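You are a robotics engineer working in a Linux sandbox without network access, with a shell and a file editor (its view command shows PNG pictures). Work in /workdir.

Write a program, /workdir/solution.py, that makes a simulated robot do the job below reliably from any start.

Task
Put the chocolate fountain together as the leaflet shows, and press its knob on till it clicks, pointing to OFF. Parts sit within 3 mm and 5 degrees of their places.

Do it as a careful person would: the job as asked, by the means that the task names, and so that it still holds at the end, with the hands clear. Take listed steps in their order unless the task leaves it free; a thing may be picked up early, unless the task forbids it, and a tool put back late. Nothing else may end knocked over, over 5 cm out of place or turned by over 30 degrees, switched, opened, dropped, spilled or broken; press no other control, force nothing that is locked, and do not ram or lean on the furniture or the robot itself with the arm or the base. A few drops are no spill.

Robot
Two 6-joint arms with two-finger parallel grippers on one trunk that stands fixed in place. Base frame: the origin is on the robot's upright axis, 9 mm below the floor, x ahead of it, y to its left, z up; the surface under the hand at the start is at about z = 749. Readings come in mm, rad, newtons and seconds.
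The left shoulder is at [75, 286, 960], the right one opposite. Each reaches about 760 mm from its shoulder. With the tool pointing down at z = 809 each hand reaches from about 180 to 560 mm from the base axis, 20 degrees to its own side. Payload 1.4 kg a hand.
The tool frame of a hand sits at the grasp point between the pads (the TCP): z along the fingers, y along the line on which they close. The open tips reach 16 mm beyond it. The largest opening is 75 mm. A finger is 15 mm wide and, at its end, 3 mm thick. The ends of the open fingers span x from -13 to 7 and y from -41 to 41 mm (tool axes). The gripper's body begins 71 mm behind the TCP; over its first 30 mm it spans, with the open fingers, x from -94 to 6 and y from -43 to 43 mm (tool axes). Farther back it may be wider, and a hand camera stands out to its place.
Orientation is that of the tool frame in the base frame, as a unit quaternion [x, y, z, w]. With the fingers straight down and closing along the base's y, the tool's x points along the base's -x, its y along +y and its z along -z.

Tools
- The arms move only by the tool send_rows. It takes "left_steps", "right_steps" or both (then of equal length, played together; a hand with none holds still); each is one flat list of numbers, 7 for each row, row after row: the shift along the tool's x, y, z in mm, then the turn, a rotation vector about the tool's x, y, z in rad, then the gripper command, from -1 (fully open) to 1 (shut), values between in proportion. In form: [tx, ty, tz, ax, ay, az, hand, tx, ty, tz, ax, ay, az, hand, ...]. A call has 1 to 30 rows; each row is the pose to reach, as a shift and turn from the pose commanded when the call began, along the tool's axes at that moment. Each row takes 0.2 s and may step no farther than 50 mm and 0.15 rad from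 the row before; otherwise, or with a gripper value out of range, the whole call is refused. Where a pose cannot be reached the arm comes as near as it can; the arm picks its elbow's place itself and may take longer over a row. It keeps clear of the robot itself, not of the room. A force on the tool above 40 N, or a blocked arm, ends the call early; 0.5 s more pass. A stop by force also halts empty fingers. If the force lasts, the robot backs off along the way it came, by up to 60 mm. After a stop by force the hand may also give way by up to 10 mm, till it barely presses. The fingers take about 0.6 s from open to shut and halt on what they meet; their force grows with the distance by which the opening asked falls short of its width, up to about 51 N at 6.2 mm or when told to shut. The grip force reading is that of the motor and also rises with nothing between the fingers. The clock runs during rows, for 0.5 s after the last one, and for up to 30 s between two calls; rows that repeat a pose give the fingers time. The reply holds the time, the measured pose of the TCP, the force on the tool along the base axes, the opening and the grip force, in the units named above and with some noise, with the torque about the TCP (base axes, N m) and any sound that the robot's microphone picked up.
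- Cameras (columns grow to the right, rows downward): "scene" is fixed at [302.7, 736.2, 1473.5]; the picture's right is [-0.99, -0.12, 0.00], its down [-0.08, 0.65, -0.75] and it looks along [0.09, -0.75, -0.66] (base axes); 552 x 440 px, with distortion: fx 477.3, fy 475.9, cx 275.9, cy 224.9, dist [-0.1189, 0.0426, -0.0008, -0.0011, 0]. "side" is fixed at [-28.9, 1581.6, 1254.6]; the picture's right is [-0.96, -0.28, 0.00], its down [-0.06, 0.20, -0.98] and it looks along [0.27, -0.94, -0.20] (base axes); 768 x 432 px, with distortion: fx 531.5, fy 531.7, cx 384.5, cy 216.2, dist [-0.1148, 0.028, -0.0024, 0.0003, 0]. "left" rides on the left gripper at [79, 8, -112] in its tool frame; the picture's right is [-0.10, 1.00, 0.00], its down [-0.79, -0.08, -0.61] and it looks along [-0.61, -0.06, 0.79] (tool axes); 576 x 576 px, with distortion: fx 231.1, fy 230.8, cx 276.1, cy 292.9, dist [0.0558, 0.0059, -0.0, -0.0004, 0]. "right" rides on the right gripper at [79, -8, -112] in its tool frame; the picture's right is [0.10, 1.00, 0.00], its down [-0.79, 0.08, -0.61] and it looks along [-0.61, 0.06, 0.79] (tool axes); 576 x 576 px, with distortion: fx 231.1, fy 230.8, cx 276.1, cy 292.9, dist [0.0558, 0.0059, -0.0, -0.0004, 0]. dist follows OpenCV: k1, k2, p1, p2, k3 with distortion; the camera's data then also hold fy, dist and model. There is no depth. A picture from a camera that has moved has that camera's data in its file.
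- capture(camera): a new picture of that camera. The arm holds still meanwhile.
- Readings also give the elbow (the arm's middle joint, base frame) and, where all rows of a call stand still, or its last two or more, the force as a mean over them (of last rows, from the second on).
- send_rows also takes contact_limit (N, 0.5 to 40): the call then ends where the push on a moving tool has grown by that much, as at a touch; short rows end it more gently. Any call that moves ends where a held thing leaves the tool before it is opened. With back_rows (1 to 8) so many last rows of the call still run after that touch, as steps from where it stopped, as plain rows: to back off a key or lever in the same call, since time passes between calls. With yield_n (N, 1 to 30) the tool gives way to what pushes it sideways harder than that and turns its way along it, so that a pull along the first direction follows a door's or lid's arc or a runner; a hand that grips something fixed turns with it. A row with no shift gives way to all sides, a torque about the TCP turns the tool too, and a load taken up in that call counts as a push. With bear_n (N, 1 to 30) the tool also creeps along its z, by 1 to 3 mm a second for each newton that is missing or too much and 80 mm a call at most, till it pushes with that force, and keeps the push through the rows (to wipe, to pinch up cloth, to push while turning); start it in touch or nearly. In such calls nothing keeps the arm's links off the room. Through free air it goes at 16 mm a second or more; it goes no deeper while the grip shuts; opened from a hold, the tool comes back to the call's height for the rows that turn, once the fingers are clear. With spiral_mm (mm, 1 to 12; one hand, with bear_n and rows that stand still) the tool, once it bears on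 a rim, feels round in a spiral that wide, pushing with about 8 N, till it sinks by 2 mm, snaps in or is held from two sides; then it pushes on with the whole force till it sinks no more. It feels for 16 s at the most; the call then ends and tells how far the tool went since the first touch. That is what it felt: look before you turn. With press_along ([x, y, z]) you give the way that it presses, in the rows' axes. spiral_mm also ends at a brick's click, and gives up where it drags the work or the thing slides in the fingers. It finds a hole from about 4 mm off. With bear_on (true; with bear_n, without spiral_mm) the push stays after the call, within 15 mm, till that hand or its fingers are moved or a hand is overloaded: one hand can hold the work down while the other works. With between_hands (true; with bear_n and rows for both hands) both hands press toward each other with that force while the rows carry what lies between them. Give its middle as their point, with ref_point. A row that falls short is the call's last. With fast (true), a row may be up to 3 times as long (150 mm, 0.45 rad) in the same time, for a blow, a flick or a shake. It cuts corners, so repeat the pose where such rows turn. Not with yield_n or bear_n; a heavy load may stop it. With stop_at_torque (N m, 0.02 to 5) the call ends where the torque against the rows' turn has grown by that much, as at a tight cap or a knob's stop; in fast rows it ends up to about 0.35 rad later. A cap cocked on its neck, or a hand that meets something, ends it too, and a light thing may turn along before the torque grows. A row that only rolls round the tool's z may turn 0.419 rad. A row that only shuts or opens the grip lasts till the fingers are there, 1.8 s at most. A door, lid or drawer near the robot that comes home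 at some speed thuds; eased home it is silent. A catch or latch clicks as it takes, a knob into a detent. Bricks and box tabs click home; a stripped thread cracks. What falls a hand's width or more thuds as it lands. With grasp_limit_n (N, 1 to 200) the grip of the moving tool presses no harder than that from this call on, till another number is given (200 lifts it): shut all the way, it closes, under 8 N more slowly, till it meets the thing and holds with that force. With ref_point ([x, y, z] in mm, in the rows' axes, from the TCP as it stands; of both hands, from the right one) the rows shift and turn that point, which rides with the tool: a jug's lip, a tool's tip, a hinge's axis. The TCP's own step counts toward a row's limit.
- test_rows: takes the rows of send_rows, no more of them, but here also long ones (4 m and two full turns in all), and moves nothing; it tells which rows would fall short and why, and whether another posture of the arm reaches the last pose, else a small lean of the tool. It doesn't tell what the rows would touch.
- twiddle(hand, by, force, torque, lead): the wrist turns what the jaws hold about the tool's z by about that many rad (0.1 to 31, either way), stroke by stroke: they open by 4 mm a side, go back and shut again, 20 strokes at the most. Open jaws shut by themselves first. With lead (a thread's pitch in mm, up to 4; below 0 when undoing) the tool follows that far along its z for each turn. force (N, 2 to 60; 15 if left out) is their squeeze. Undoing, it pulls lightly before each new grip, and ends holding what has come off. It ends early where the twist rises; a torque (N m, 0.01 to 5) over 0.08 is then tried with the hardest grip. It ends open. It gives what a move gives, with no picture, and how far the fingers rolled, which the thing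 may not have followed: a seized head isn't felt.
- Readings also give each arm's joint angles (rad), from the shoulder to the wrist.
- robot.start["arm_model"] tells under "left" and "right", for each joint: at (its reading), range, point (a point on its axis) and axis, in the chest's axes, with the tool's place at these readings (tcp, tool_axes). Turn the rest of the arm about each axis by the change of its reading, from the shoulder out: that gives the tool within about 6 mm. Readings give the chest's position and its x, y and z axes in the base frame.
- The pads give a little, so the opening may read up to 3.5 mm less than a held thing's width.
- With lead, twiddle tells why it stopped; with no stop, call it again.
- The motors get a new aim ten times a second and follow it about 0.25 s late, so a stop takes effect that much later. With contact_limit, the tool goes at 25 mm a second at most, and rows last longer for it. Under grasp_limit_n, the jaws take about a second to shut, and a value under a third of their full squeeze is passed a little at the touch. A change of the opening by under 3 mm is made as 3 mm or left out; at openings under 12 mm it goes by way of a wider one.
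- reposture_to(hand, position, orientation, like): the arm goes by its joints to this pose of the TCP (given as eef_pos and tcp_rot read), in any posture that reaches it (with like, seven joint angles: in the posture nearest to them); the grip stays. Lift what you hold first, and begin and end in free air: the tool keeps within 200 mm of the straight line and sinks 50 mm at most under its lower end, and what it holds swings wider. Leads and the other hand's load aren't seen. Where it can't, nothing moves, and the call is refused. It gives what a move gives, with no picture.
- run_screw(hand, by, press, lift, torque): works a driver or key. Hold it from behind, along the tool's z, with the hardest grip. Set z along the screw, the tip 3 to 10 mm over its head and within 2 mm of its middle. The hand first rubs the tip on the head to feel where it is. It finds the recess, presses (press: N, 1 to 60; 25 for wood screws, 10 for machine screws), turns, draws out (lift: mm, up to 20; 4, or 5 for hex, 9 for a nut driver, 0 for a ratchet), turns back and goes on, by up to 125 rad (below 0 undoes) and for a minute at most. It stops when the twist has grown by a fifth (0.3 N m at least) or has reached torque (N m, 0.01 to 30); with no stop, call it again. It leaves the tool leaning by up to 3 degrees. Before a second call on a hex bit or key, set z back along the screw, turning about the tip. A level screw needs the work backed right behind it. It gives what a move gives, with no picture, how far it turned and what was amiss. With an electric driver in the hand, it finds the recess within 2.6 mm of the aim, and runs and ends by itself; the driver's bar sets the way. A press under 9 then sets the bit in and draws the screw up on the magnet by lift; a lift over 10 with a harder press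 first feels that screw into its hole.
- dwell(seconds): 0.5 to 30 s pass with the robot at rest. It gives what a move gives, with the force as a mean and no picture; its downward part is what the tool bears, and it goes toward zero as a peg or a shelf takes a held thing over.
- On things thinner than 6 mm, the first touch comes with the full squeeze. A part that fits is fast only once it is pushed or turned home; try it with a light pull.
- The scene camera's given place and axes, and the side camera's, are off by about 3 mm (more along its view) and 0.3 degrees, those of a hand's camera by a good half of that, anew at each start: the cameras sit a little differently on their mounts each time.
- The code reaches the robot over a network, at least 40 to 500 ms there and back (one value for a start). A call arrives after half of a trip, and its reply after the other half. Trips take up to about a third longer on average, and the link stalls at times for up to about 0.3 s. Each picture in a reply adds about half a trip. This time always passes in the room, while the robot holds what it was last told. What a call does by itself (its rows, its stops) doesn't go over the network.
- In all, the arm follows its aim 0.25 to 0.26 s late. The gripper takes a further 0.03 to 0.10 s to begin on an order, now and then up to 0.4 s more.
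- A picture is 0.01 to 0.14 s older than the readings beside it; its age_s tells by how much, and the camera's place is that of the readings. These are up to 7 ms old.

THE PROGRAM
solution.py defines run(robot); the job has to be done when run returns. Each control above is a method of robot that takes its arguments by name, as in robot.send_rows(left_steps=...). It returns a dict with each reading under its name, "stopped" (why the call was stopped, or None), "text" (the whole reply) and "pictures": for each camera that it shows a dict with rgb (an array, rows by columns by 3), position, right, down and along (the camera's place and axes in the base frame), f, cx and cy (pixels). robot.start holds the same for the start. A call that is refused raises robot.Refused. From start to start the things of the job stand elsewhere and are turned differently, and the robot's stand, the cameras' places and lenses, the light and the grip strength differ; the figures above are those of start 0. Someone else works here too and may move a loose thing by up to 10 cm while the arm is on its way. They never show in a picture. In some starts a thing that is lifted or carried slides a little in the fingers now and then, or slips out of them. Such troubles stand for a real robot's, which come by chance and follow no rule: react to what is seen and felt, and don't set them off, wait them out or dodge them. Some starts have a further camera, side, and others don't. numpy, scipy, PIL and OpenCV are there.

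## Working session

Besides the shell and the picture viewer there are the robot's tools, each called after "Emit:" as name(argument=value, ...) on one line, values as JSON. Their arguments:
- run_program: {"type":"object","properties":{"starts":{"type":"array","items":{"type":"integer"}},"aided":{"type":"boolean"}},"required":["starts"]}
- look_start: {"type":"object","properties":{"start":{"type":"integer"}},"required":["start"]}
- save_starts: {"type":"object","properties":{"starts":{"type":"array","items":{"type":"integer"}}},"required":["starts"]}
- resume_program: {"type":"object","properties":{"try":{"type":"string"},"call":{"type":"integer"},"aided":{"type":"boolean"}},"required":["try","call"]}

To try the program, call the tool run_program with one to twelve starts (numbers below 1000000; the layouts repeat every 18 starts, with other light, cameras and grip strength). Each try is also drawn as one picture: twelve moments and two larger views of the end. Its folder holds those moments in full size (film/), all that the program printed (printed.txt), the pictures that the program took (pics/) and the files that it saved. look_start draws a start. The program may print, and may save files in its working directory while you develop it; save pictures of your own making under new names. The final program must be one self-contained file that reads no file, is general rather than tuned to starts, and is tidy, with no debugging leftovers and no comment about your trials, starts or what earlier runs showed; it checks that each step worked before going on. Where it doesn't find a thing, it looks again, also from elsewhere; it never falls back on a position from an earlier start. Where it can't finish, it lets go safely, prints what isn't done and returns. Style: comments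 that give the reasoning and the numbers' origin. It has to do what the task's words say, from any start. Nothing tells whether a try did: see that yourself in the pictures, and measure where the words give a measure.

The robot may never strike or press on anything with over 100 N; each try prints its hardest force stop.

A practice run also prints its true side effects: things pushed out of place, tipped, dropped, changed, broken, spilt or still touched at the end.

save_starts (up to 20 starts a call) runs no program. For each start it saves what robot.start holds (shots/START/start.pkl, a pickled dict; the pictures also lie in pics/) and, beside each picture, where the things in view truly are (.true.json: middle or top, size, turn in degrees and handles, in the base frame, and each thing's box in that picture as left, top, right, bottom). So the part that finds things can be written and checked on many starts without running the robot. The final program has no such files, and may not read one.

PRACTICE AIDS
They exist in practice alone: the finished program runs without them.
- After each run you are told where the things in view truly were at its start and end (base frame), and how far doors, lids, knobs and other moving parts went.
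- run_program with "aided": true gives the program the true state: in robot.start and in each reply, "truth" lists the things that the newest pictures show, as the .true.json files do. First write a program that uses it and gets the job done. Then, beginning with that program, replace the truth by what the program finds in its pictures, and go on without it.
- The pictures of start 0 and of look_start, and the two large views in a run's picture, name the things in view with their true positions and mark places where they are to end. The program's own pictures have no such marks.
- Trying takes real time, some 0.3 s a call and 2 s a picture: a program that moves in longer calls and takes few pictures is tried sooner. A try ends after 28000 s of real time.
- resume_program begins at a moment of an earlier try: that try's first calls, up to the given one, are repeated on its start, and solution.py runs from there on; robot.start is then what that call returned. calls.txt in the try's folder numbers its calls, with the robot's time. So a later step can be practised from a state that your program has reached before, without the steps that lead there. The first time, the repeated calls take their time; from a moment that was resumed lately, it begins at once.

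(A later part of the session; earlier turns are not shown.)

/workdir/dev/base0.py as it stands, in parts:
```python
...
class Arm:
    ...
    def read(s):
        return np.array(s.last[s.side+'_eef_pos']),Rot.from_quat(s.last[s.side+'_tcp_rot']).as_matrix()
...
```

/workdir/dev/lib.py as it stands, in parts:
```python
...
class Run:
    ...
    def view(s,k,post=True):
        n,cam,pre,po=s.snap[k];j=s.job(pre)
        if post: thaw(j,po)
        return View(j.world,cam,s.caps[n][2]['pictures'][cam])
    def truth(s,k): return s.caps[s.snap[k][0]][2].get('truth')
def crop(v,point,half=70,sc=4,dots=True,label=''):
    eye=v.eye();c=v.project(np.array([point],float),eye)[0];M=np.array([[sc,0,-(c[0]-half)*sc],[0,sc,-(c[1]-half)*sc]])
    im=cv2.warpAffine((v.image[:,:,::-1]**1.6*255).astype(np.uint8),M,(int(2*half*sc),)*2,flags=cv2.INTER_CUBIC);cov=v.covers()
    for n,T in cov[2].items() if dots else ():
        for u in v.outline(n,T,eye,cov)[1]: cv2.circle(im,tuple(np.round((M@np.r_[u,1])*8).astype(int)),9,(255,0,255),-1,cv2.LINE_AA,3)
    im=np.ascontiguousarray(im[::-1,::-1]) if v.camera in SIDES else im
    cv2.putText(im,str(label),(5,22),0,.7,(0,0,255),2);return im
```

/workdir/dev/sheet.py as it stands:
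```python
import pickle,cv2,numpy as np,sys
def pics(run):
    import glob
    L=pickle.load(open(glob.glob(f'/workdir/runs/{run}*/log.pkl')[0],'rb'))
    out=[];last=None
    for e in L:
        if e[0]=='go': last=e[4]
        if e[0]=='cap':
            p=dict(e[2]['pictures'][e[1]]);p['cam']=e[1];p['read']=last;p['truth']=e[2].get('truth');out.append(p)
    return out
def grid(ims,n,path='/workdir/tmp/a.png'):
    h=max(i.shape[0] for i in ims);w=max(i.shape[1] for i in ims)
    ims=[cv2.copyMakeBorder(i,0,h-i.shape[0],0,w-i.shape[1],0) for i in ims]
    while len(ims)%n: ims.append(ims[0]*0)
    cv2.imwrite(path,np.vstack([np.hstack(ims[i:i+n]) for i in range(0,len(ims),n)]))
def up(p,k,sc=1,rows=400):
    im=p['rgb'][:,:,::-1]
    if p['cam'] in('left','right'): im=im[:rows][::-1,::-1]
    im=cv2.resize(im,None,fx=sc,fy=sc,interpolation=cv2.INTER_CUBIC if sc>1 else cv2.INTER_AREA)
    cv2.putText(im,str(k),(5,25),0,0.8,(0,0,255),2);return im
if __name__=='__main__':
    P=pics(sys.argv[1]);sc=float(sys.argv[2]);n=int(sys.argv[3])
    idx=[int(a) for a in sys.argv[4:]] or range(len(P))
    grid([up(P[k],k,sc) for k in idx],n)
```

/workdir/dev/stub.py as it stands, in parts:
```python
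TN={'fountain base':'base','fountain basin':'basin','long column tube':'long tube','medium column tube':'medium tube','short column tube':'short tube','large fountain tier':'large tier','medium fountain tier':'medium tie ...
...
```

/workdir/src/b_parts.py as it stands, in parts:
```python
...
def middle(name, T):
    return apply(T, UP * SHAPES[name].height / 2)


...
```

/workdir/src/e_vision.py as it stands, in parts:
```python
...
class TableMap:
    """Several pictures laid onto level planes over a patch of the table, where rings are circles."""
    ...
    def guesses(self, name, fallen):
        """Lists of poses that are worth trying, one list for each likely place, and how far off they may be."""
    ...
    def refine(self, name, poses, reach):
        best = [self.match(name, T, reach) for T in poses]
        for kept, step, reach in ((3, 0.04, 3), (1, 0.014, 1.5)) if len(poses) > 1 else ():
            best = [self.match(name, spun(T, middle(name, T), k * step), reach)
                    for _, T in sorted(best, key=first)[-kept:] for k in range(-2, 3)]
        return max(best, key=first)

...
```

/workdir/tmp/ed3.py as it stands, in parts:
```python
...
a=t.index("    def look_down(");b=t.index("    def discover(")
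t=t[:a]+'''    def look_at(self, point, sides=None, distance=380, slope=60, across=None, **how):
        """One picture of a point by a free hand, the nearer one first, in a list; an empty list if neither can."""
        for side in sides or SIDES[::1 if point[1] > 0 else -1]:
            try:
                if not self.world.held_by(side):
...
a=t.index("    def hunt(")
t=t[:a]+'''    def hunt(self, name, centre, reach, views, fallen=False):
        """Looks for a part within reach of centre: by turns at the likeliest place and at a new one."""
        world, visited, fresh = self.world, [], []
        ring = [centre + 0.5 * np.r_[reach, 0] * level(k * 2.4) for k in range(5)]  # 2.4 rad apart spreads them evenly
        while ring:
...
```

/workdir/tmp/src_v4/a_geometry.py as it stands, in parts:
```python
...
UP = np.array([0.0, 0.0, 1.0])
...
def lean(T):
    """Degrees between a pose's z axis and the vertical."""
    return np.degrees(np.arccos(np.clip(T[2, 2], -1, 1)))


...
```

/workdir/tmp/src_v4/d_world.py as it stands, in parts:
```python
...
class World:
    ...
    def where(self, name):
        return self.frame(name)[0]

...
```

```bash
cd /workdir; dev/lg 029_start54 56 100 220; echo; dev/lg 029_start60 70 110 220; echo;  dev/lg 029_start62 68 110 220; cat dev/trace.py
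```

```text
 57 166s look#21 right base:44/63 peg:84/43 basin:67/128 auger:74/66 meti:81/62 shtu:38/20 crown:75/82
 59 169s look#22 right base:46/56 peg:82/53 basin:29/41 auger:77/68 meti:73/45 shtu:46/32 crown:77/90
 60 175s ease right [0.1 -0 -1.3] trim [0 3 -1 -0 -2 0] F [0.3 -0.1 -0.4]
 61 gap 0 -> 22.4
 62 182s ease right [-0.7 -0.7 2 ] trim [0 3 -1 -0 -2 0] F [-1.8 -0.5 -2 ]
 64 184s look#23 right base:42/54 basin:68/93 auger:80/69 shtu:53/22 crown:62/87
 !! DROP auger lift
 65 gap 60 -> 60.4
 67 gap 0 -> 22.8
 !! Trouble dropped
 67 189s GIVE_UP auger right p60 y45 w23 c1 cpu 78
 67 189s SET_DOWN auger right p60 y45 w23 c1 cpu 78
 69 190s look#24 right base:45/32 basin:63/89 auger:16/69 shtu:44/26 crown:65/92 | auger[3 1 54]
 71 202s ease right [26.8 8.4 30.3] trim [0 -5 -7 -7 -1 -1] F [-3.7 -0.3 6.2]
 72 208s ease right [34 11.6 36.7] trim [0 -5 -7 -7 -1 -1] F [-3.6 -1.2 6.8]
 74 gap 60 -> 60.0
 76 213s look#25 right base:43/48 basin:74/104 auger:27/55 shtu:31/20 crown:67/85 | auger[32 9 0]
 77 219s TAKE auger left p55 y-30 w23 c2 cpu 81
 78 gap 60 -> 59.6
 80 229s look#26 left peg:19/44 basin:79/69 auger:64/64 meti:94/100 crown:55/32
 !! Trouble the auger is not where it was
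 80 229s GIVE_UP auger left p55 y-30 w23 c2 cpu 82
 82 gap 60 -> 59.6
 83 238s FIND_AGAIN auger cpu 82
 85 243s look#27 right base:59/72 peg:53/26 basin:91/177 auger:47/33 metu:91/24 meti:90/83 crown:75/63
 86 243s look#28 scene base:62/99 basin:85/163 lotu:91/55 lati:88/66 metu:73/50 meti:73/54 shtu:75/46 smti:90/57 knob:81/41
 88 245s look#29 right base:58/73 peg:46/30 basin:91/178 metu:99/24 meti:89/83 crown:75/63
 find auger:0.42@674,-140
 90 249s look#30 right base:68/25 basin:92/76 shtu:89/28 smti:81/44 crown:83/79
 find auger:0.43@666,-140
 !! Trouble no grasp takes the auger to its place
Stopping: no grasp takes the auger to its place.
Not fitted: auger, long tube, large tier, medium tube, medium tier, short tube, small tier, crown, knob.
END 91 256.4 cpu 86.79054904

 71 199s look#24 left auger:26/70 | auger[-2 1 42]
 73 208s ease left [15.7 -6.7 38.5] trim [0 -11 -2 -11 -1 -0] F [-6.7 2.6 5.9]
 75 215s ease left [24.1 -11.1 44.3] trim [0 -11 -2 -11 -1 -0] F [-5.6 3.4 5.3]
 77 gap 60 -> 60.1
 79 220s look#25 left auger:22/59 | auger[26 -11 0]
 80 226s TAKE auger left p70 y-38 w23 c2 cpu 76
 81 gap 60 -> 60.1
 83 234s look#26 left peg:91/22 auger:59/68
 !! Trouble the auger is not where it was
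 83 234s GIVE_UP auger left p70 y-38 w23 c2 cpu 77
 85 gap 60 -> 60.1
 86 243s FIND_AGAIN auger cpu 77
 88 249s look#27 left peg:100/25 auger:54/47 lati:85/81
 89 249s look#28 scene base:82/62 peg:83/23 basin:88/92 lotu:85/33 lati:92/81 metu:74/46 meti:78/67 knob:77/40
 91 251s look#29 left peg:75/32 lati:84/78
 find auger:0.26@689,26
 93 254s look#30 left peg:77/33 lotu:79/25 lati:85/83
 find auger:0.28@688,26
 95 257s look#31 left peg:77/31 basin:96/45 lotu:68/71 lati:85/69 meti:76/97
 find auger:0.47@690,238
 97 262s look#32 left base:71/20 peg:69/22 basin:92/66 lotu:67/56 lati:86/44 meti:78/37 shtu:78/53
 find auger:0.37@620,412
 99 267s look#33 left basin:94/54 lotu:81/70 shtu:87/31
 find auger:0.41@610,423
 !! Trouble no grasp takes the auger to its place
Stopping: no grasp takes the auger to its place.
Not fitted: auger, long tube, large tier, medium tube, medium tier, short tube, small tier, crown, knob.
END 100 274.8 cpu 87.496048398

 68 227s look#23 right base:63/64 basin:83/103 auger:84/72 crown:73/58
 !! DROP auger tilt
 [call 70 send_rows ['heard: thud'] None ]
 ** MOVED at call 70 crown [582 -304 751] -> [591 -294 751] tilt 0
 70 gap 60 -> 60.2
 72 gap 0 -> 0.0
 !! Trouble dropped
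 72 236s GIVE_UP auger right p60 y38 w23 c2 cpu 75
 74 gap 60 -> 59.9
 74 239s LOSE auger right p60 y38 w23 c2 cpu 75
 75 244s FIND_AGAIN auger cpu 75
 76 244s look#24 scene base:71/94 basin:96/152 lotu:90/55 lati:80/44 metu:56/43 meti:81/52 shtu:86/42 smti:93/65 crown:42/50 knob:64/37 | crown[-10 -10 -0]
 78 248s look#25 right base:76/98 peg:100/29 basin:86/162 lotu:75/42 lati:79/23 meti:93/83 shtu:74/22 smti:86/40 crown:34/63 | crown[-10 -11 0]
 find auger:0.49@475,-335
 80 254s look#26 right base:70/35 peg:89/31 basin:98/121 meti:93/82 crown:18/68 | crown[-10 -10 0]
 find auger:0.55@474,-336
 !! Trouble no grasp takes the auger to its place
Stopping: no grasp takes the auger to its place.
Not fitted: auger, long tube, large tier, medium tube, medium tier, short tube, small tier, crown, knob.
END 81 260.4 cpu 79.050834207
def _wrap(cls,name,after=None,before=None):
    f=getattr(cls,name)
    def g(self,*a,**k):
        if before: before(self,*a,**k)
        r=f(self,*a,**k)
        if after: after(self,r,*a,**k)
        return r
    setattr(cls,name,g)
def _p(job,*a): print(f'{job.robot.n:4d} {job.robot.t:5.0f}s',*a)
def _errs(job,names=None):
    if not job.robot.truth: return ''
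    out=[];w=job.world;E={}
    for t in job.robot.truth:
        n=TN.get(t['name'])
        if n in w.parts():
            T=w.where(n);c=apply(T,(40*(n=='base'),0,SHAPES[n].height/2));E[n]=c-t['centre']
    if not E: return ''
    m=np.median(list(E.values()),0)
    return ' |'+''.join(f' {sn(n)}{(e-m).round()}' for n,e in E.items() if np.abs(e-m).max()>(3.5 if w.parent[n]=='table' else 2))
def _before_look(job,cam,*a,**k): job.robot.pre=freeze(job)
def _after_look(job,v,cam,*a,**k):
    post=freeze(job);post[0].pop('P');job.robot.pre[0]['P']=job.robot.pre[0]['P'].astype(np.float64)
    SNAP.append((job.robot.n,cam,job.robot.pre,post))
    _p(job,f'look#{len(SNAP)-1}',cam,' '.join(f'{sn(n)}:{a*100:.0f}/{b}' for n,(a,b) in v.seen.items() if b>=20),_errs(job))
_wrap(Job,'look',_after_look,_before_look)
def _after_ease(job,r,side,*a,**k):
    A=job.arms[side];h=job.world.held_by(side);x=''
    if h and h[0] in STEPS and STEPS[h[0]][0] in job.world.parent:
        d=inverse(seat(job.world,h[0]))@job.world.where(h[0])
        if np.hypot(*d[:2,3])<30: x=f'rel {d[:3,3]} lean {lean(d):.1f}'+(f' yaw {np.degrees(heading(d[:,0])):.1f}' if h[0]=='knob' else '')
    _p(job,'  ease',side,r,x,'trim',(1000*A.trim).round(),'F',A.force)
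_wrap(Job,'ease',_after_ease)
def _mark(tag):
    def f(o,*a,**k):
        job=getattr(o,'job',o);c=(o.name,o.side,{**vars(o.move),'grasp':vars(o.grasp)},a) if job is not o else a
        STATE[job.robot.n]=STATE.get(job.robot.n) or (*freeze(job),tag,c)
        _p(job,tag.upper(),*((o.name,o.side,f'p{o.grasp.pitch} y{np.degrees(heading(o.move.put[:,0])):.0f} w{o.grasp.width} c{o.move.cost:.0f}') if job is not o else a),f'cpu {time.process_time():.0f}')
    return f
for _n in('survey','find_again'): _wrap(Job,_n,None,_mark(_n))
for _n in('fit','take','set_down','press','give_up','rub','drag','lose'): _wrap(Carry,_n,None,_mark(_n))
_tb=turn_base
def turn_base(job): _mark('turn_base')(job);job.robot.job=job;return _tb(job)
_asm=bring
def bring(job,name,later=None): _mark('assemble')(job,name);job.robot.job=job;return _asm(job,name,later)
_wrap(Arm,'set_gap',lambda A,r,mm,**k:print(f'{A.robot.n:4d}          gap',mm,'->',A.gap))
_find=TableMap.find
def _f(self,names,*a,**k):
    r=list(_find(self,names,*a,**k));print('      find',' '.join(f'{sn(n)}:{s:.2f}@{T[0,3]:.0f},{T[1,3]:.0f}' for s,n,T in r));return iter(r)
TableMap.find=_f
_ti=Trouble.__init__
def _t(self,*a): print('   !! Trouble',*a);_ti(self,*a)
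Trouble.__init__=_t
_run=run
def run(robot):
    robot=Spy(robot);np.set_printoptions(precision=1,suppress=True,linewidth=190)
    try: (globals().get('main') or _run)(robot)
    except Exception: print(traceback.format_exc())
    print('END',robot.n,robot.t,'cpu',time.process_time());save();print('\n'*3000)
```

```bash
cd /workdir; grep -l "slipped\|left tool" runs/0*/printed.txt; for f in $(grep -l "slipped\|left tool" runs/02[0-8]*/printed.txt); do echo == $f; grep -B5 -A2 -m1 "slipped\|left tool" $f | cut -c1-170; done; cat dev/hooks.py
```

```text
# ======== dev hooks
import pickle, time, traceback
np.set_printoptions(precision=1,suppress=True,linewidth=190)
LOG=[];SNAP=[];STATE={}
class Spy:
    def __init__(s,r): s.r=r;s.start=r.start;s.Refused=r.Refused;s.n=0;s.last=r.start;s.truth=r.start.get('truth');s.t=0;LOG.append(('start',r.start))
    def __getattr__(s,name):
        if name.startswith('__'): raise AttributeError(name)
        def f(**kw):
            s.n+=1;out=getattr(s.r,name)(**kw)
            if name=='capture': LOG.append(('cap',kw['camera'],out,s.n));s.truth=out.get('truth')
            elif name!='test_rows':
                LOG.append(('go',name,kw,s.n,out));s.last=out;s.t=out.get('clock',s.t)
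                extra=[l for l in out['text'].split('\n') if not l.startswith(('left_','right_','chest','clock')) and 'joints allow' not in l and 'mean' not in l]
                if extra or out['stopped']: print('   [call',s.n,name,extra,out['stopped'],']')
            for t in out.get('truth') or ():
                n=TN.get(t['name']);job=s.__dict__.get('job')
                if n and job:
                    c=np.array(t['centre']);was=s.__dict__.setdefault('was',{})
                    if job.world.parent.get(n) in SIDES: was.pop(n,None);continue
                    if n in was and np.linalg.norm(c-was[n])>4: print('   ** MOVED at call',s.n,n,was[n],'->',c,'tilt',t['tilt'])
                    was[n]=c
            return out
        return f
def save(): pickle.dump(LOG,open('log.pkl','wb'));pickle.dump(SNAP,open('snap.pkl','wb'));pickle.dump(STATE,open('state.pkl','wb'))
def freeze(job):
    w={k:copy.deepcopy(v) for k,v in job.world.__dict__.items() if k!='arms'}
    a={s:{k:copy.deepcopy(v) for k,v in A.__dict__.items() if k not in('robot','reply','arms')} for s,A in job.arms.items()}
    j={k:copy.deepcopy(v) for k,v in job.__dict__.items() if k not in('robot','arms','world','carry')}
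    return w,a,j
def thaw(job,st):
    job.world.__dict__.update(copy.deepcopy(st[0]));job.__dict__.update(copy.deepcopy(st[2]))
    for s in SIDES: job.arms[s].__dict__.update(copy.deepcopy(st[1][s]))
def blank_job(robot):
    job=Job.__new__(Job);job.robot=robot;job.carry=None;job.arms={s:Arm.__new__(Arm) for s in SIDES}
    for A in job.arms.values(): A.robot=robot;A.arms=job.arms;A.reply=getattr(robot,'start',None)
    job.world=World.__new__(World);job.world.arms=job.arms;return job
def sn(n): return ''.join(p[:2] for p in n.split()) if ' ' in n else n[:5]
```

```bash
cd /workdir; ls runs; ls runs/028_start144; for f in runs/02[0-8]*/printed.txt; do if grep -aq "slipped\|left tool" $f; then echo == $f; grep -a -B5 -A2 -m1 "slipped\|left tool" $f | cut -c1-170; fi; done
```

```text
018_start1
018_start3
018_start4
018_start6
018_start7
018_start8
021_start18
021_start20
021_start21
021_start22
021_start23
021_start26
021_start27
021_start28
021_start30
021_start31
021_start32
021_start34
022_start23
022_start27
022_start31
023_start23
023_start27
023_start31
023_start34
025_start38
025_start40
025_start41
025_start43
025_start45
025_start46
025_start48
025_start49
025_start52
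026_start38
027_start38
028_start144
028_start145
028_start147
028_start150
028_start151
028_start152
028_start155
028_start158
028_start159
028_start161
029_start54
029_start55
029_start57
029_start58
029_start60
029_start61
029_start62
029_start63
calls.txt
film
film.png
log.pkl
pics
printed.txt
snap.pkl
solution.py
state.pkl
```

```bash
cd /workdir; dev/sum '02[158]*' 400 | cut -c1-700 | sed -E 's/\*\* MOVED at call [0-9]+ basin[^;]*;//'
```

```text
== 021_start18 END 414 1127.9 cpu 137.758
@ba @shtu ** MOVED at call 254 short tube [540. -43. 773.] -> [538. -38. 773.] tilt 1;@smti ** MOVED at call 280 small tier [541. 68. 757.] -> [544. 14. 757.] tilt 0; !! small tier missing; 283 807s FIND_AGAIN small tier;@kn !! left hand has no free view; [call 406 ['heard: snap'] None ]; 
== 021_start20 END 400 1108.2 cpu 134.320
@ba @kn [call 388 ['heard: snap'] None ]; 
== 021_start21 END 320 901.2 cpu 125.1577
@smti 270 779s FIND_AGAIN knob;@cr ** MOVED at call 312 crown [702. -62. 749.] -> [736. -17. 749.] tilt 0; !! crown missing; 315 890s FIND_AGAIN crown; !! no grasp takes crown to its place; 
== 021_start22 END 213 587.9 cpu 121.9541
@ba @lati !! large tier missing; 135 406s FIND_AGAIN large tier; !! large tier missing; 148 437s FIND_AGAIN large tier; !! large tier missing; 161 467s FIND_AGAIN large tier; !! large tier missing; 174 497s FIND_AGAIN large tier; !! large tier missing; 187 528s FIND_AGAIN large tier; !! large tier missing; 200 557s FIND_AGAIN large tier; !! large tier missing; !! large tier could not be fitted; 
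== 021_start23 END 179 530.1 cpu 94.05930
@ba @metu 178 525s FIND_AGAIN base; !! right hand has no free view; !! left hand has no free view; r=f(self,*a,**k); r=list(_find(self,names,*a,**k));print(' find',' '.join(f'{sn(n)}:{s:.2f}@{T[0,3]:.0f},{T[1,3]:.0f}' for s,n,T in r));return iter(r);TypeError: 'float' object is not subscriptable; 
== 021_start26 END 474 1385.3 cpu 138.870
@ba @lati ** MOVED at call 131 large tier [ 276. -327. 754.] -> [ 305. -370. 754.] tilt 0; !! large tier missing; 134 412s FIND_AGAIN large tier;@kn !! knob did not click; [call 463 ['heard: snap'] None ]; 
== 021_start27 END 346 1037.5 cpu 124.418
@ba !! basin does not go on;  !! basin missing; 114 360s FIND_AGAIN basin; ** MOVED at call 127 basin [385. 296. 755.] -> [390. 301. 755.] tilt 1; !! base missing; ** MOVED at call 152 basin [383. 297. 755.] -> [389. 302. 755.] tilt 0;@meti 345 1033s FIND_AGAIN base; !! left hand has no free view; !! right hand has no free view; r=f(self,*a,**k); r=list(_find(self,names,*a,**k));print(' find',' '.join(f'{sn(n)}:{s:.2f}@{T[0,3]:.0f},{T[1,3]:.0f}' for s,n,T in r));return iter(r);TypeError: 'float' object is not subscriptable; 
== 021_start28 END 426 1172.2 cpu 133.015
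@ba @meti [call 212 ['stopped in row 10 (right hand): held thing left tool; commanded pose is now measured one'] stopped in row 10 (right hand): held thing left tool; commanded pose is now measured one ]; !! right arm was stopped: stopped in row 10 (right hand): held thing left tool; commanded pose is now measured one; 215 626s FIND_AGAIN medium tier;@shtu ** MOVED at call 262 crown [ 543. -157. 755.] -> [ 548. -158. 755.] tilt 0; !! short tube missing; ** MOVED at call 265 crown [ 551. -158. 755.] -> [ 547. -160. 755.] tilt 0; 265 753s FIND_AGAIN short tube; ** MOVED at call 280 crown [ 546. -161. 755.] -> [ 541. -161. 75
== 021_start30 END 424 1333.0 cpu 127.807
@kn [call 412 ['heard: snap'] None ]; 
== 021_start31 END 255 744.2 cpu 111.5360
@ba !! base missing; 66 195s FIND_AGAIN base;@meti 254 741s FIND_AGAIN base; !! right hand has no free view; !! left hand has no free view; r=f(self,*a,**k); r=list(_find(self,names,*a,**k));print(' find',' '.join(f'{sn(n)}:{s:.2f}@{T[0,3]:.0f},{T[1,3]:.0f}' for s,n,T in r));return iter(r);TypeError: 'float' object is not subscriptable; 
== 021_start32 END 43 150.5 cpu 95.783602
 !! left hand has no free view; !! knob is nowhere to be seen; r=f(self,*a,**k); 
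== 021_start34 END 289 861.0 cpu 119.8693
@smti 288 854s FIND_AGAIN base; !! right hand has no free view; !! left hand has no free view; r=f(self,*a,**k); r=list(_find(self,names,*a,**k));print(' find',' '.join(f'{sn(n)}:{s:.2f}@{T[0,3]:.0f},{T[1,3]:.0f}' for s,n,T in r));return iter(r);TypeError: 'float' object is not subscriptable; 
== 025_start38 END 966 3121.2 cpu 203.856
@ba @kn !! knob does not go on; !! knob does not go on; !! knob does not go on; !! knob does not go on; !! knob does not go on; !! knob does not go on; !! knob does not go on; !! knob could not be fitted; 
== 025_start40 END 593 1724.1 cpu 157.129
@ba @kn !! knob does not go on; !! knob does not go on; [call 577 ['heard: snap'] None ]; 
== 025_start41 END 383 1148.8 cpu 159.568
 ** MOVED at call 35 base [ 516. -112. 802.] -> [ 497. -109. 803.] tilt 1; 41 138s FIND_AGAIN base;@ba @metu 226 691s FIND_AGAIN knob;@smti [call 303 ['stopped in row 7 (left hand): held thing left tool; commanded pose is now measured one'] stopped in row 7 (left hand): held thing left tool; commanded pose is now measured one ]; !! left arm was stopped: stopped in row 7 (left hand): held thing left tool; commanded pose is now measured one; 307 914s FIND_AGAIN small tier; [call 328 ['heard: thud, thud, thud', 'stopped in row 17 (right hand): held thing left tool; commanded pose is now measured one'] stopped in row 17 (right
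== 025_start43 END 593 1844.7 cpu 197.083
@kn ** MOVED at call 77 knob [283. 187. 755.] -> [285. 195. 755.] tilt 0;@ba @metu ** MOVED at call 238 medium tube [497. 237. 781.] -> [485. 287. 781.] tilt 0; !! medium tube missing; 242 817s FIND_AGAIN medium tube; [call 253 ['stopped in row 6 (left hand): held thing left tool; commanded pose is now measured one'] stopped in row 6 (left hand): held thing left tool; commanded pose is now measured one ]; !! left arm was stopped: stopped in row 6 (left hand): held thing left tool; commanded pose is now measured one; 257 860s FIND_AGAIN medium tube;@shtu [call 345 ['stopped in row 8 (left hand): held thing left tool; comman
== 025_start45 END 470 1381.5 cpu 158.482
 ** MOVED at call 36 base [539. 88. 813.] -> [532. 80. 813.] tilt 0; 42 141s FIND_AGAIN base;@kn [call 455 ['heard: snap'] None ]; 
== 025_start46 END 465 1309.4 cpu 167.987
@ba @lati [call 162 ["left hand out of reach, approached as far as arm can: row 9 (row 9: arm would meet robot's body; short by 4.0 mm and 0.017 rad)"] None ]; !! left arm was stopped: out of reach;@smti ** MOVED at call 324 small tier [498. 259. 747.] -> [565. 268. 747.] tilt 0; !! small tier missing; 328 952s FIND_AGAIN small tier;@kn [call 430 ['left hand out of reach, approached as far as arm can: row 8 (row 8: arm would meet other arm; short by 20.0 mm and 0.087 rad)'] None ]; !! left arm was stopped: out of reach; [call 450 ['heard: snap'] None ]; 
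== 025_start48 END 419 1183.5 cpu 149.522
@ba @kn [call 403 ['heard: snap'] None ]; 
== 025_start49 END 460 1365.4 cpu 157.820
 ** MOVED at call 37 base [ 526. -215. 802.] -> [ 512. -210. 802.] tilt 1; 43 137s FIND_AGAIN base;@kn [call 445 ['heard: snap'] None ]; 
== 025_start52 END 545 1555.6 cpu 159.688
 ** MOVED at call 35 base [486. -25. 814.] -> [473. -22. 815.] tilt 0; 41 132s FIND_AGAIN base;@ba @kn !! knob does not go on; [call 529 ['heard: snap'] None ]; 
== 028_start144 END 451 1208.9 cpu 145.132
@ba @kn !! knob has shifted too far in fingers; [call 436 ['heard: snap'] None ]; 
== 028_start145 END 409 1095.2 cpu 132.800
@ba @lati 173 508s FIND_AGAIN base;@kn [call 393 ['heard: snap'] None ]; 
== 028_start147 END 415 1167.5 cpu 139.905
 !! left hand has no free view;@ba @kn [call 399 ['heard: snap'] None ]; 
== 028_start150 END 368 992.9 cpu 133.2328
@ba @kn [call 354 ['heard: snap'] None ]; 
== 028_start151 END 397 1203.8 cpu 137.286
@ba @smti ** MOVED at call 265 small tier [522. 206. 748.] -> [458. 282. 748.] tilt 0; !! small tier missing; 269 838s FIND_AGAIN small tier;@kn [call 381 ['heard: snap'] None ]; 
== 028_start152 END 407 1272.8 cpu 135.501
@ba @smti [call 279 ['stopped in row 7 (left hand): held thing left tool; commanded pose is now measured one'] stopped in row 7 (left hand): held thing left tool; commanded pose is now measured one ]; !! left arm was stopped: stopped in row 7 (left hand): held thing left tool; commanded pose is now measured one; 283 918s FIND_AGAIN small tier;@kn [call 391 ['heard: snap'] None ]; 
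== 028_start155 END 401 1090.2 cpu 137.502
@ba @kn [call 385 ['heard: snap'] None ]; 
== 028_start158 END 396 1094.7 cpu 138.114
@ba @shtu ** MOVED at call 235 short tube [526. 74. 777.] -> [530. 173. 777.] tilt 0; !! short tube missing; 240 694s FIND_AGAIN short tube;@kn [call 380 ['heard: snap'] None ]; 
== 028_start159 END 422 1288.8 cpu 133.183
@ba @kn [call 406 ['heard: snap'] None ]; 
== 028_start161 END 390 1081.0 cpu 134.591
@ba @kn [call 375 ['heard: snap'] None ]; 
```

```bash
cd /workdir; cat > tmp/a1.py <<'E'
exec(open('/workdir/dev/lib.py').read())
ims=[]
for rn,ks in (('029_start54',[28,29,30]),('029_start60',[28,29,30,31]),('029_start62',[24,25,26])):
    R=Run(rn);vs=[R.view(k) for k in ks];w=vs[-1].world
    for v in vs: v.world=w
    c=w.where('peg')[:3,3]
    t=TableMap(w,vs,c[:2]-265,c[:2]+265)
    print(rn,'auger' in w.parent)
    for g in t.guesses('auger',True):
        s,T=t.refine('auger',*g);print('  ',round(s,2),middle('auger',T),lean(T))
    for v in vs[1:3]: ims.append(crop(v,c+60*UP,110,2))
cv2.imwrite('tmp/a.png',np.vstack([np.hstack(ims[:3]),np.hstack(ims[3:])]))
E
python3 tmp/a1.py
```

```text
029_start54 False
   0.2 [ 473.9 -164.3  840.7] 0.12605683369288148
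   0.06 [ 529.2 -151.8  830.8] 0.0
   0.06 [ 529.2 -151.8  830.8] 0.0
   0.21 [ 679.7 -136.3  830.8] 0.0
   0.09 [688.2 -27.8 830.8] 0.0
   0.43 [674.2 -43.8 746.8] 90.0
   0.37 [678.2  -1.3 746.8] 90.0
   0.38 [675.2 -34.8 746.8] 90.0
   0.39 [680.7  11.2 746.8] 90.0
029_start60 False
   0.24 [687.5  25.6 844.8] 0.059968496776335756
   0.02 [ 758.  -127.5  835.2] 0.0
   0.05 [ 794.5 -165.   835.2] 0.0
   0.18 [770.5 292.  835.2] 0.0
   0.21 [741.5 276.  835.2] 0.0
   0.14 [811.  -53.5 751.2] 90.0
   0.17 [866.5 -83.  751.2] 90.0
   0.11 [922.5 -72.5 751.2] 90.0
   0.11 [735.  278.  751.2] 90.0
029_start62 False
   -0.03 [ 472.2 -280.3  840.3] 0.10779880497230562
   0.05 [ 476.5 -322.8  830.4] 0.0
   0.08 [ 609.5 -229.3  830.4] 0.0
   0.01 [ 523.5 -308.8  830.4] 0.0
   0.01 [ 535.5 -282.8  830.4] 0.0
   0.55 [ 551.5 -278.8  746.4] 90.0
   0.36 [717.5 -33.3 746.4] 90.0
   0.38 [723.  -13.8 746.4] 90.0
   0.36 [ 690.5 -144.8  746.4] 90.0
```

View /workdir/tmp/a.png

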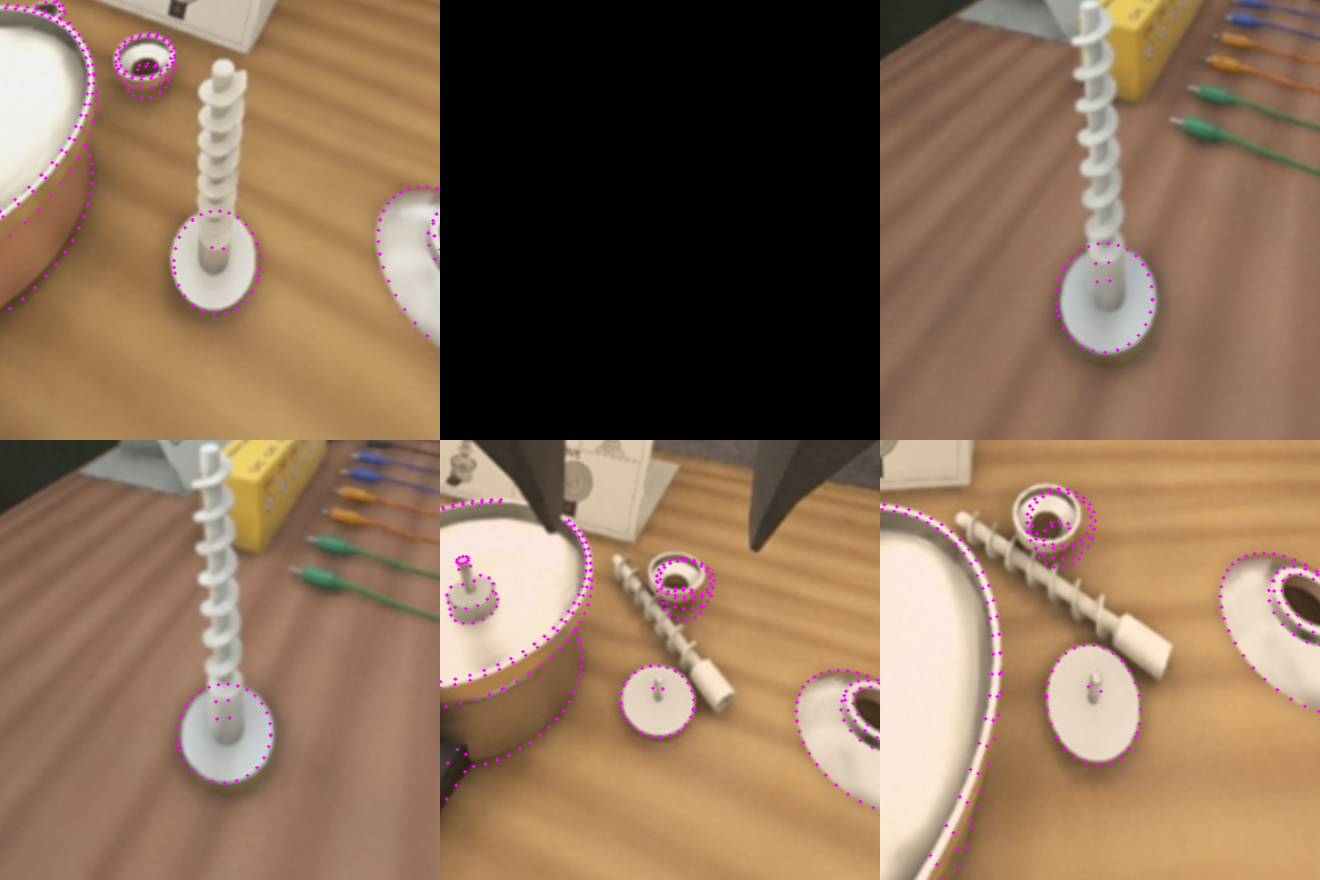

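```bash
cd /workdir; dev/lg 029_start61 322 340 200; dev/lg 029_start63 398 410 200; cat > tmp/a2.py <<'E'
exec(open('/workdir/dev/lib.py').read())
ims=[]
for rn,name in (('029_start61','crown'),('029_start63','knob')):
    R=Run(rn);n=len(R.snap)
    for k in (n-3,n-2,n-1):
        v=R.view(k)
        for t in R.truth(k):
            if TN.get(t['name'])==name: c=np.array(t['centre']);print(t)
        ims.append(crop(v,c,55,4,False))
cv2.imwrite('tmp/a.png',np.vstack([np.hstack(ims[:3]),np.hstack(ims[3:])]))
E
python3 tmp/a2.py
```

```text
 322 gap 0 -> 0.0
 !! Trouble dropped
 322 995s GIVE_UP crown left p50 y135 w56 c2 cpu 125
 324 gap 75 -> 74.5
 324 998s LOSE crown left p50 y135 w56 c2 cpu 125
 325 1005s FIND_AGAIN crown cpu 125
 326 1005s look#107 scene base:79/64 basin:94/128 lati:80/45 meti:69/45 shtu:80/25 smti:86/48 knob:72/38
 328 1011s look#108 left base:63/25 basin:89/74 lati:70/47 meti:43/24 knob:76/23
 find crown:0.57@468,211
 330 1015s look#109 left base:66/78 basin:83/55 knob:66/51
 find crown:0.68@466,212
 !! Trouble no grasp takes the crown to its place
Stopping: no grasp takes the crown to its place.
Not fitted: crown, knob.
END 331 1022.9 cpu 129.499717683
 399 gap 42 -> 41.6
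 399 1080s LOSE knob left p-10 y180 w12 c3 cpu 142
 401 1086s FIND_AGAIN knob cpu 142
 402 1086s look#123 scene base:67/64 peg:96/26 basin:91/146 lati:70/58 meti:69/52 smti:72/47 crown:76/60
 404 1090s look#124 left base:52/83 basin:82/99 lati:68/66 meti:79/34
 find knob:0.60@365,189
 406 1097s look#125 left base:61/74 basin:70/108 lati:54/24
 find knob:0.62@365,189
 !! Trouble no grasp takes the knob to its place
Stopping: no grasp takes the knob to its place.
Not fitted: knob.
END 407 1107.8 cpu 153.453051122
{'name': 'fountain crown', 'centre': [466.0, 213.0, 767.0], 'size': [56.0, 56.0, 36.0], 'yaw': 148.0, 'tilt': 180, 'foot_top_z': [749.0, 785.0]}
{'name': 'fountain crown', 'centre': [466.0, 213.0, 767.0], 'size': [56.0, 56.0, 36.0], 'yaw': 148.0, 'tilt': 180, 'foot_top_z': [749.0, 785.0]}
{'name': 'fountain crown', 'centre': [466.0, 213.0, 767.0], 'size': [56.0, 56.0, 36.0], 'yaw': 148.0, 'tilt': 180, 'foot_top_z': [749.0, 785.0]}
{'name': 'fountain knob', 'centre': [378.0, 187.0, 749.0], 'size': [32.0, 32.0, 24.0], 'yaw': -178.0, 'tilt': 122, 'foot_top_z': [729.0, 769.0]}
{'name': 'fountain knob', 'centre': [378.0, 187.0, 749.0], 'size': [32.0, 32.0, 24.0], 'yaw': -178.0, 'tilt': 122, 'foot_top_z': [729.0, 769.0]}
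{'name': 'fountain knob', 'centre': [378.0, 187.0, 749.0], 'size': [32.0, 32.0, 24.0], 'yaw': -178.0, 'tilt': 122, 'foot_top_z': [729.0, 769.0]}
```

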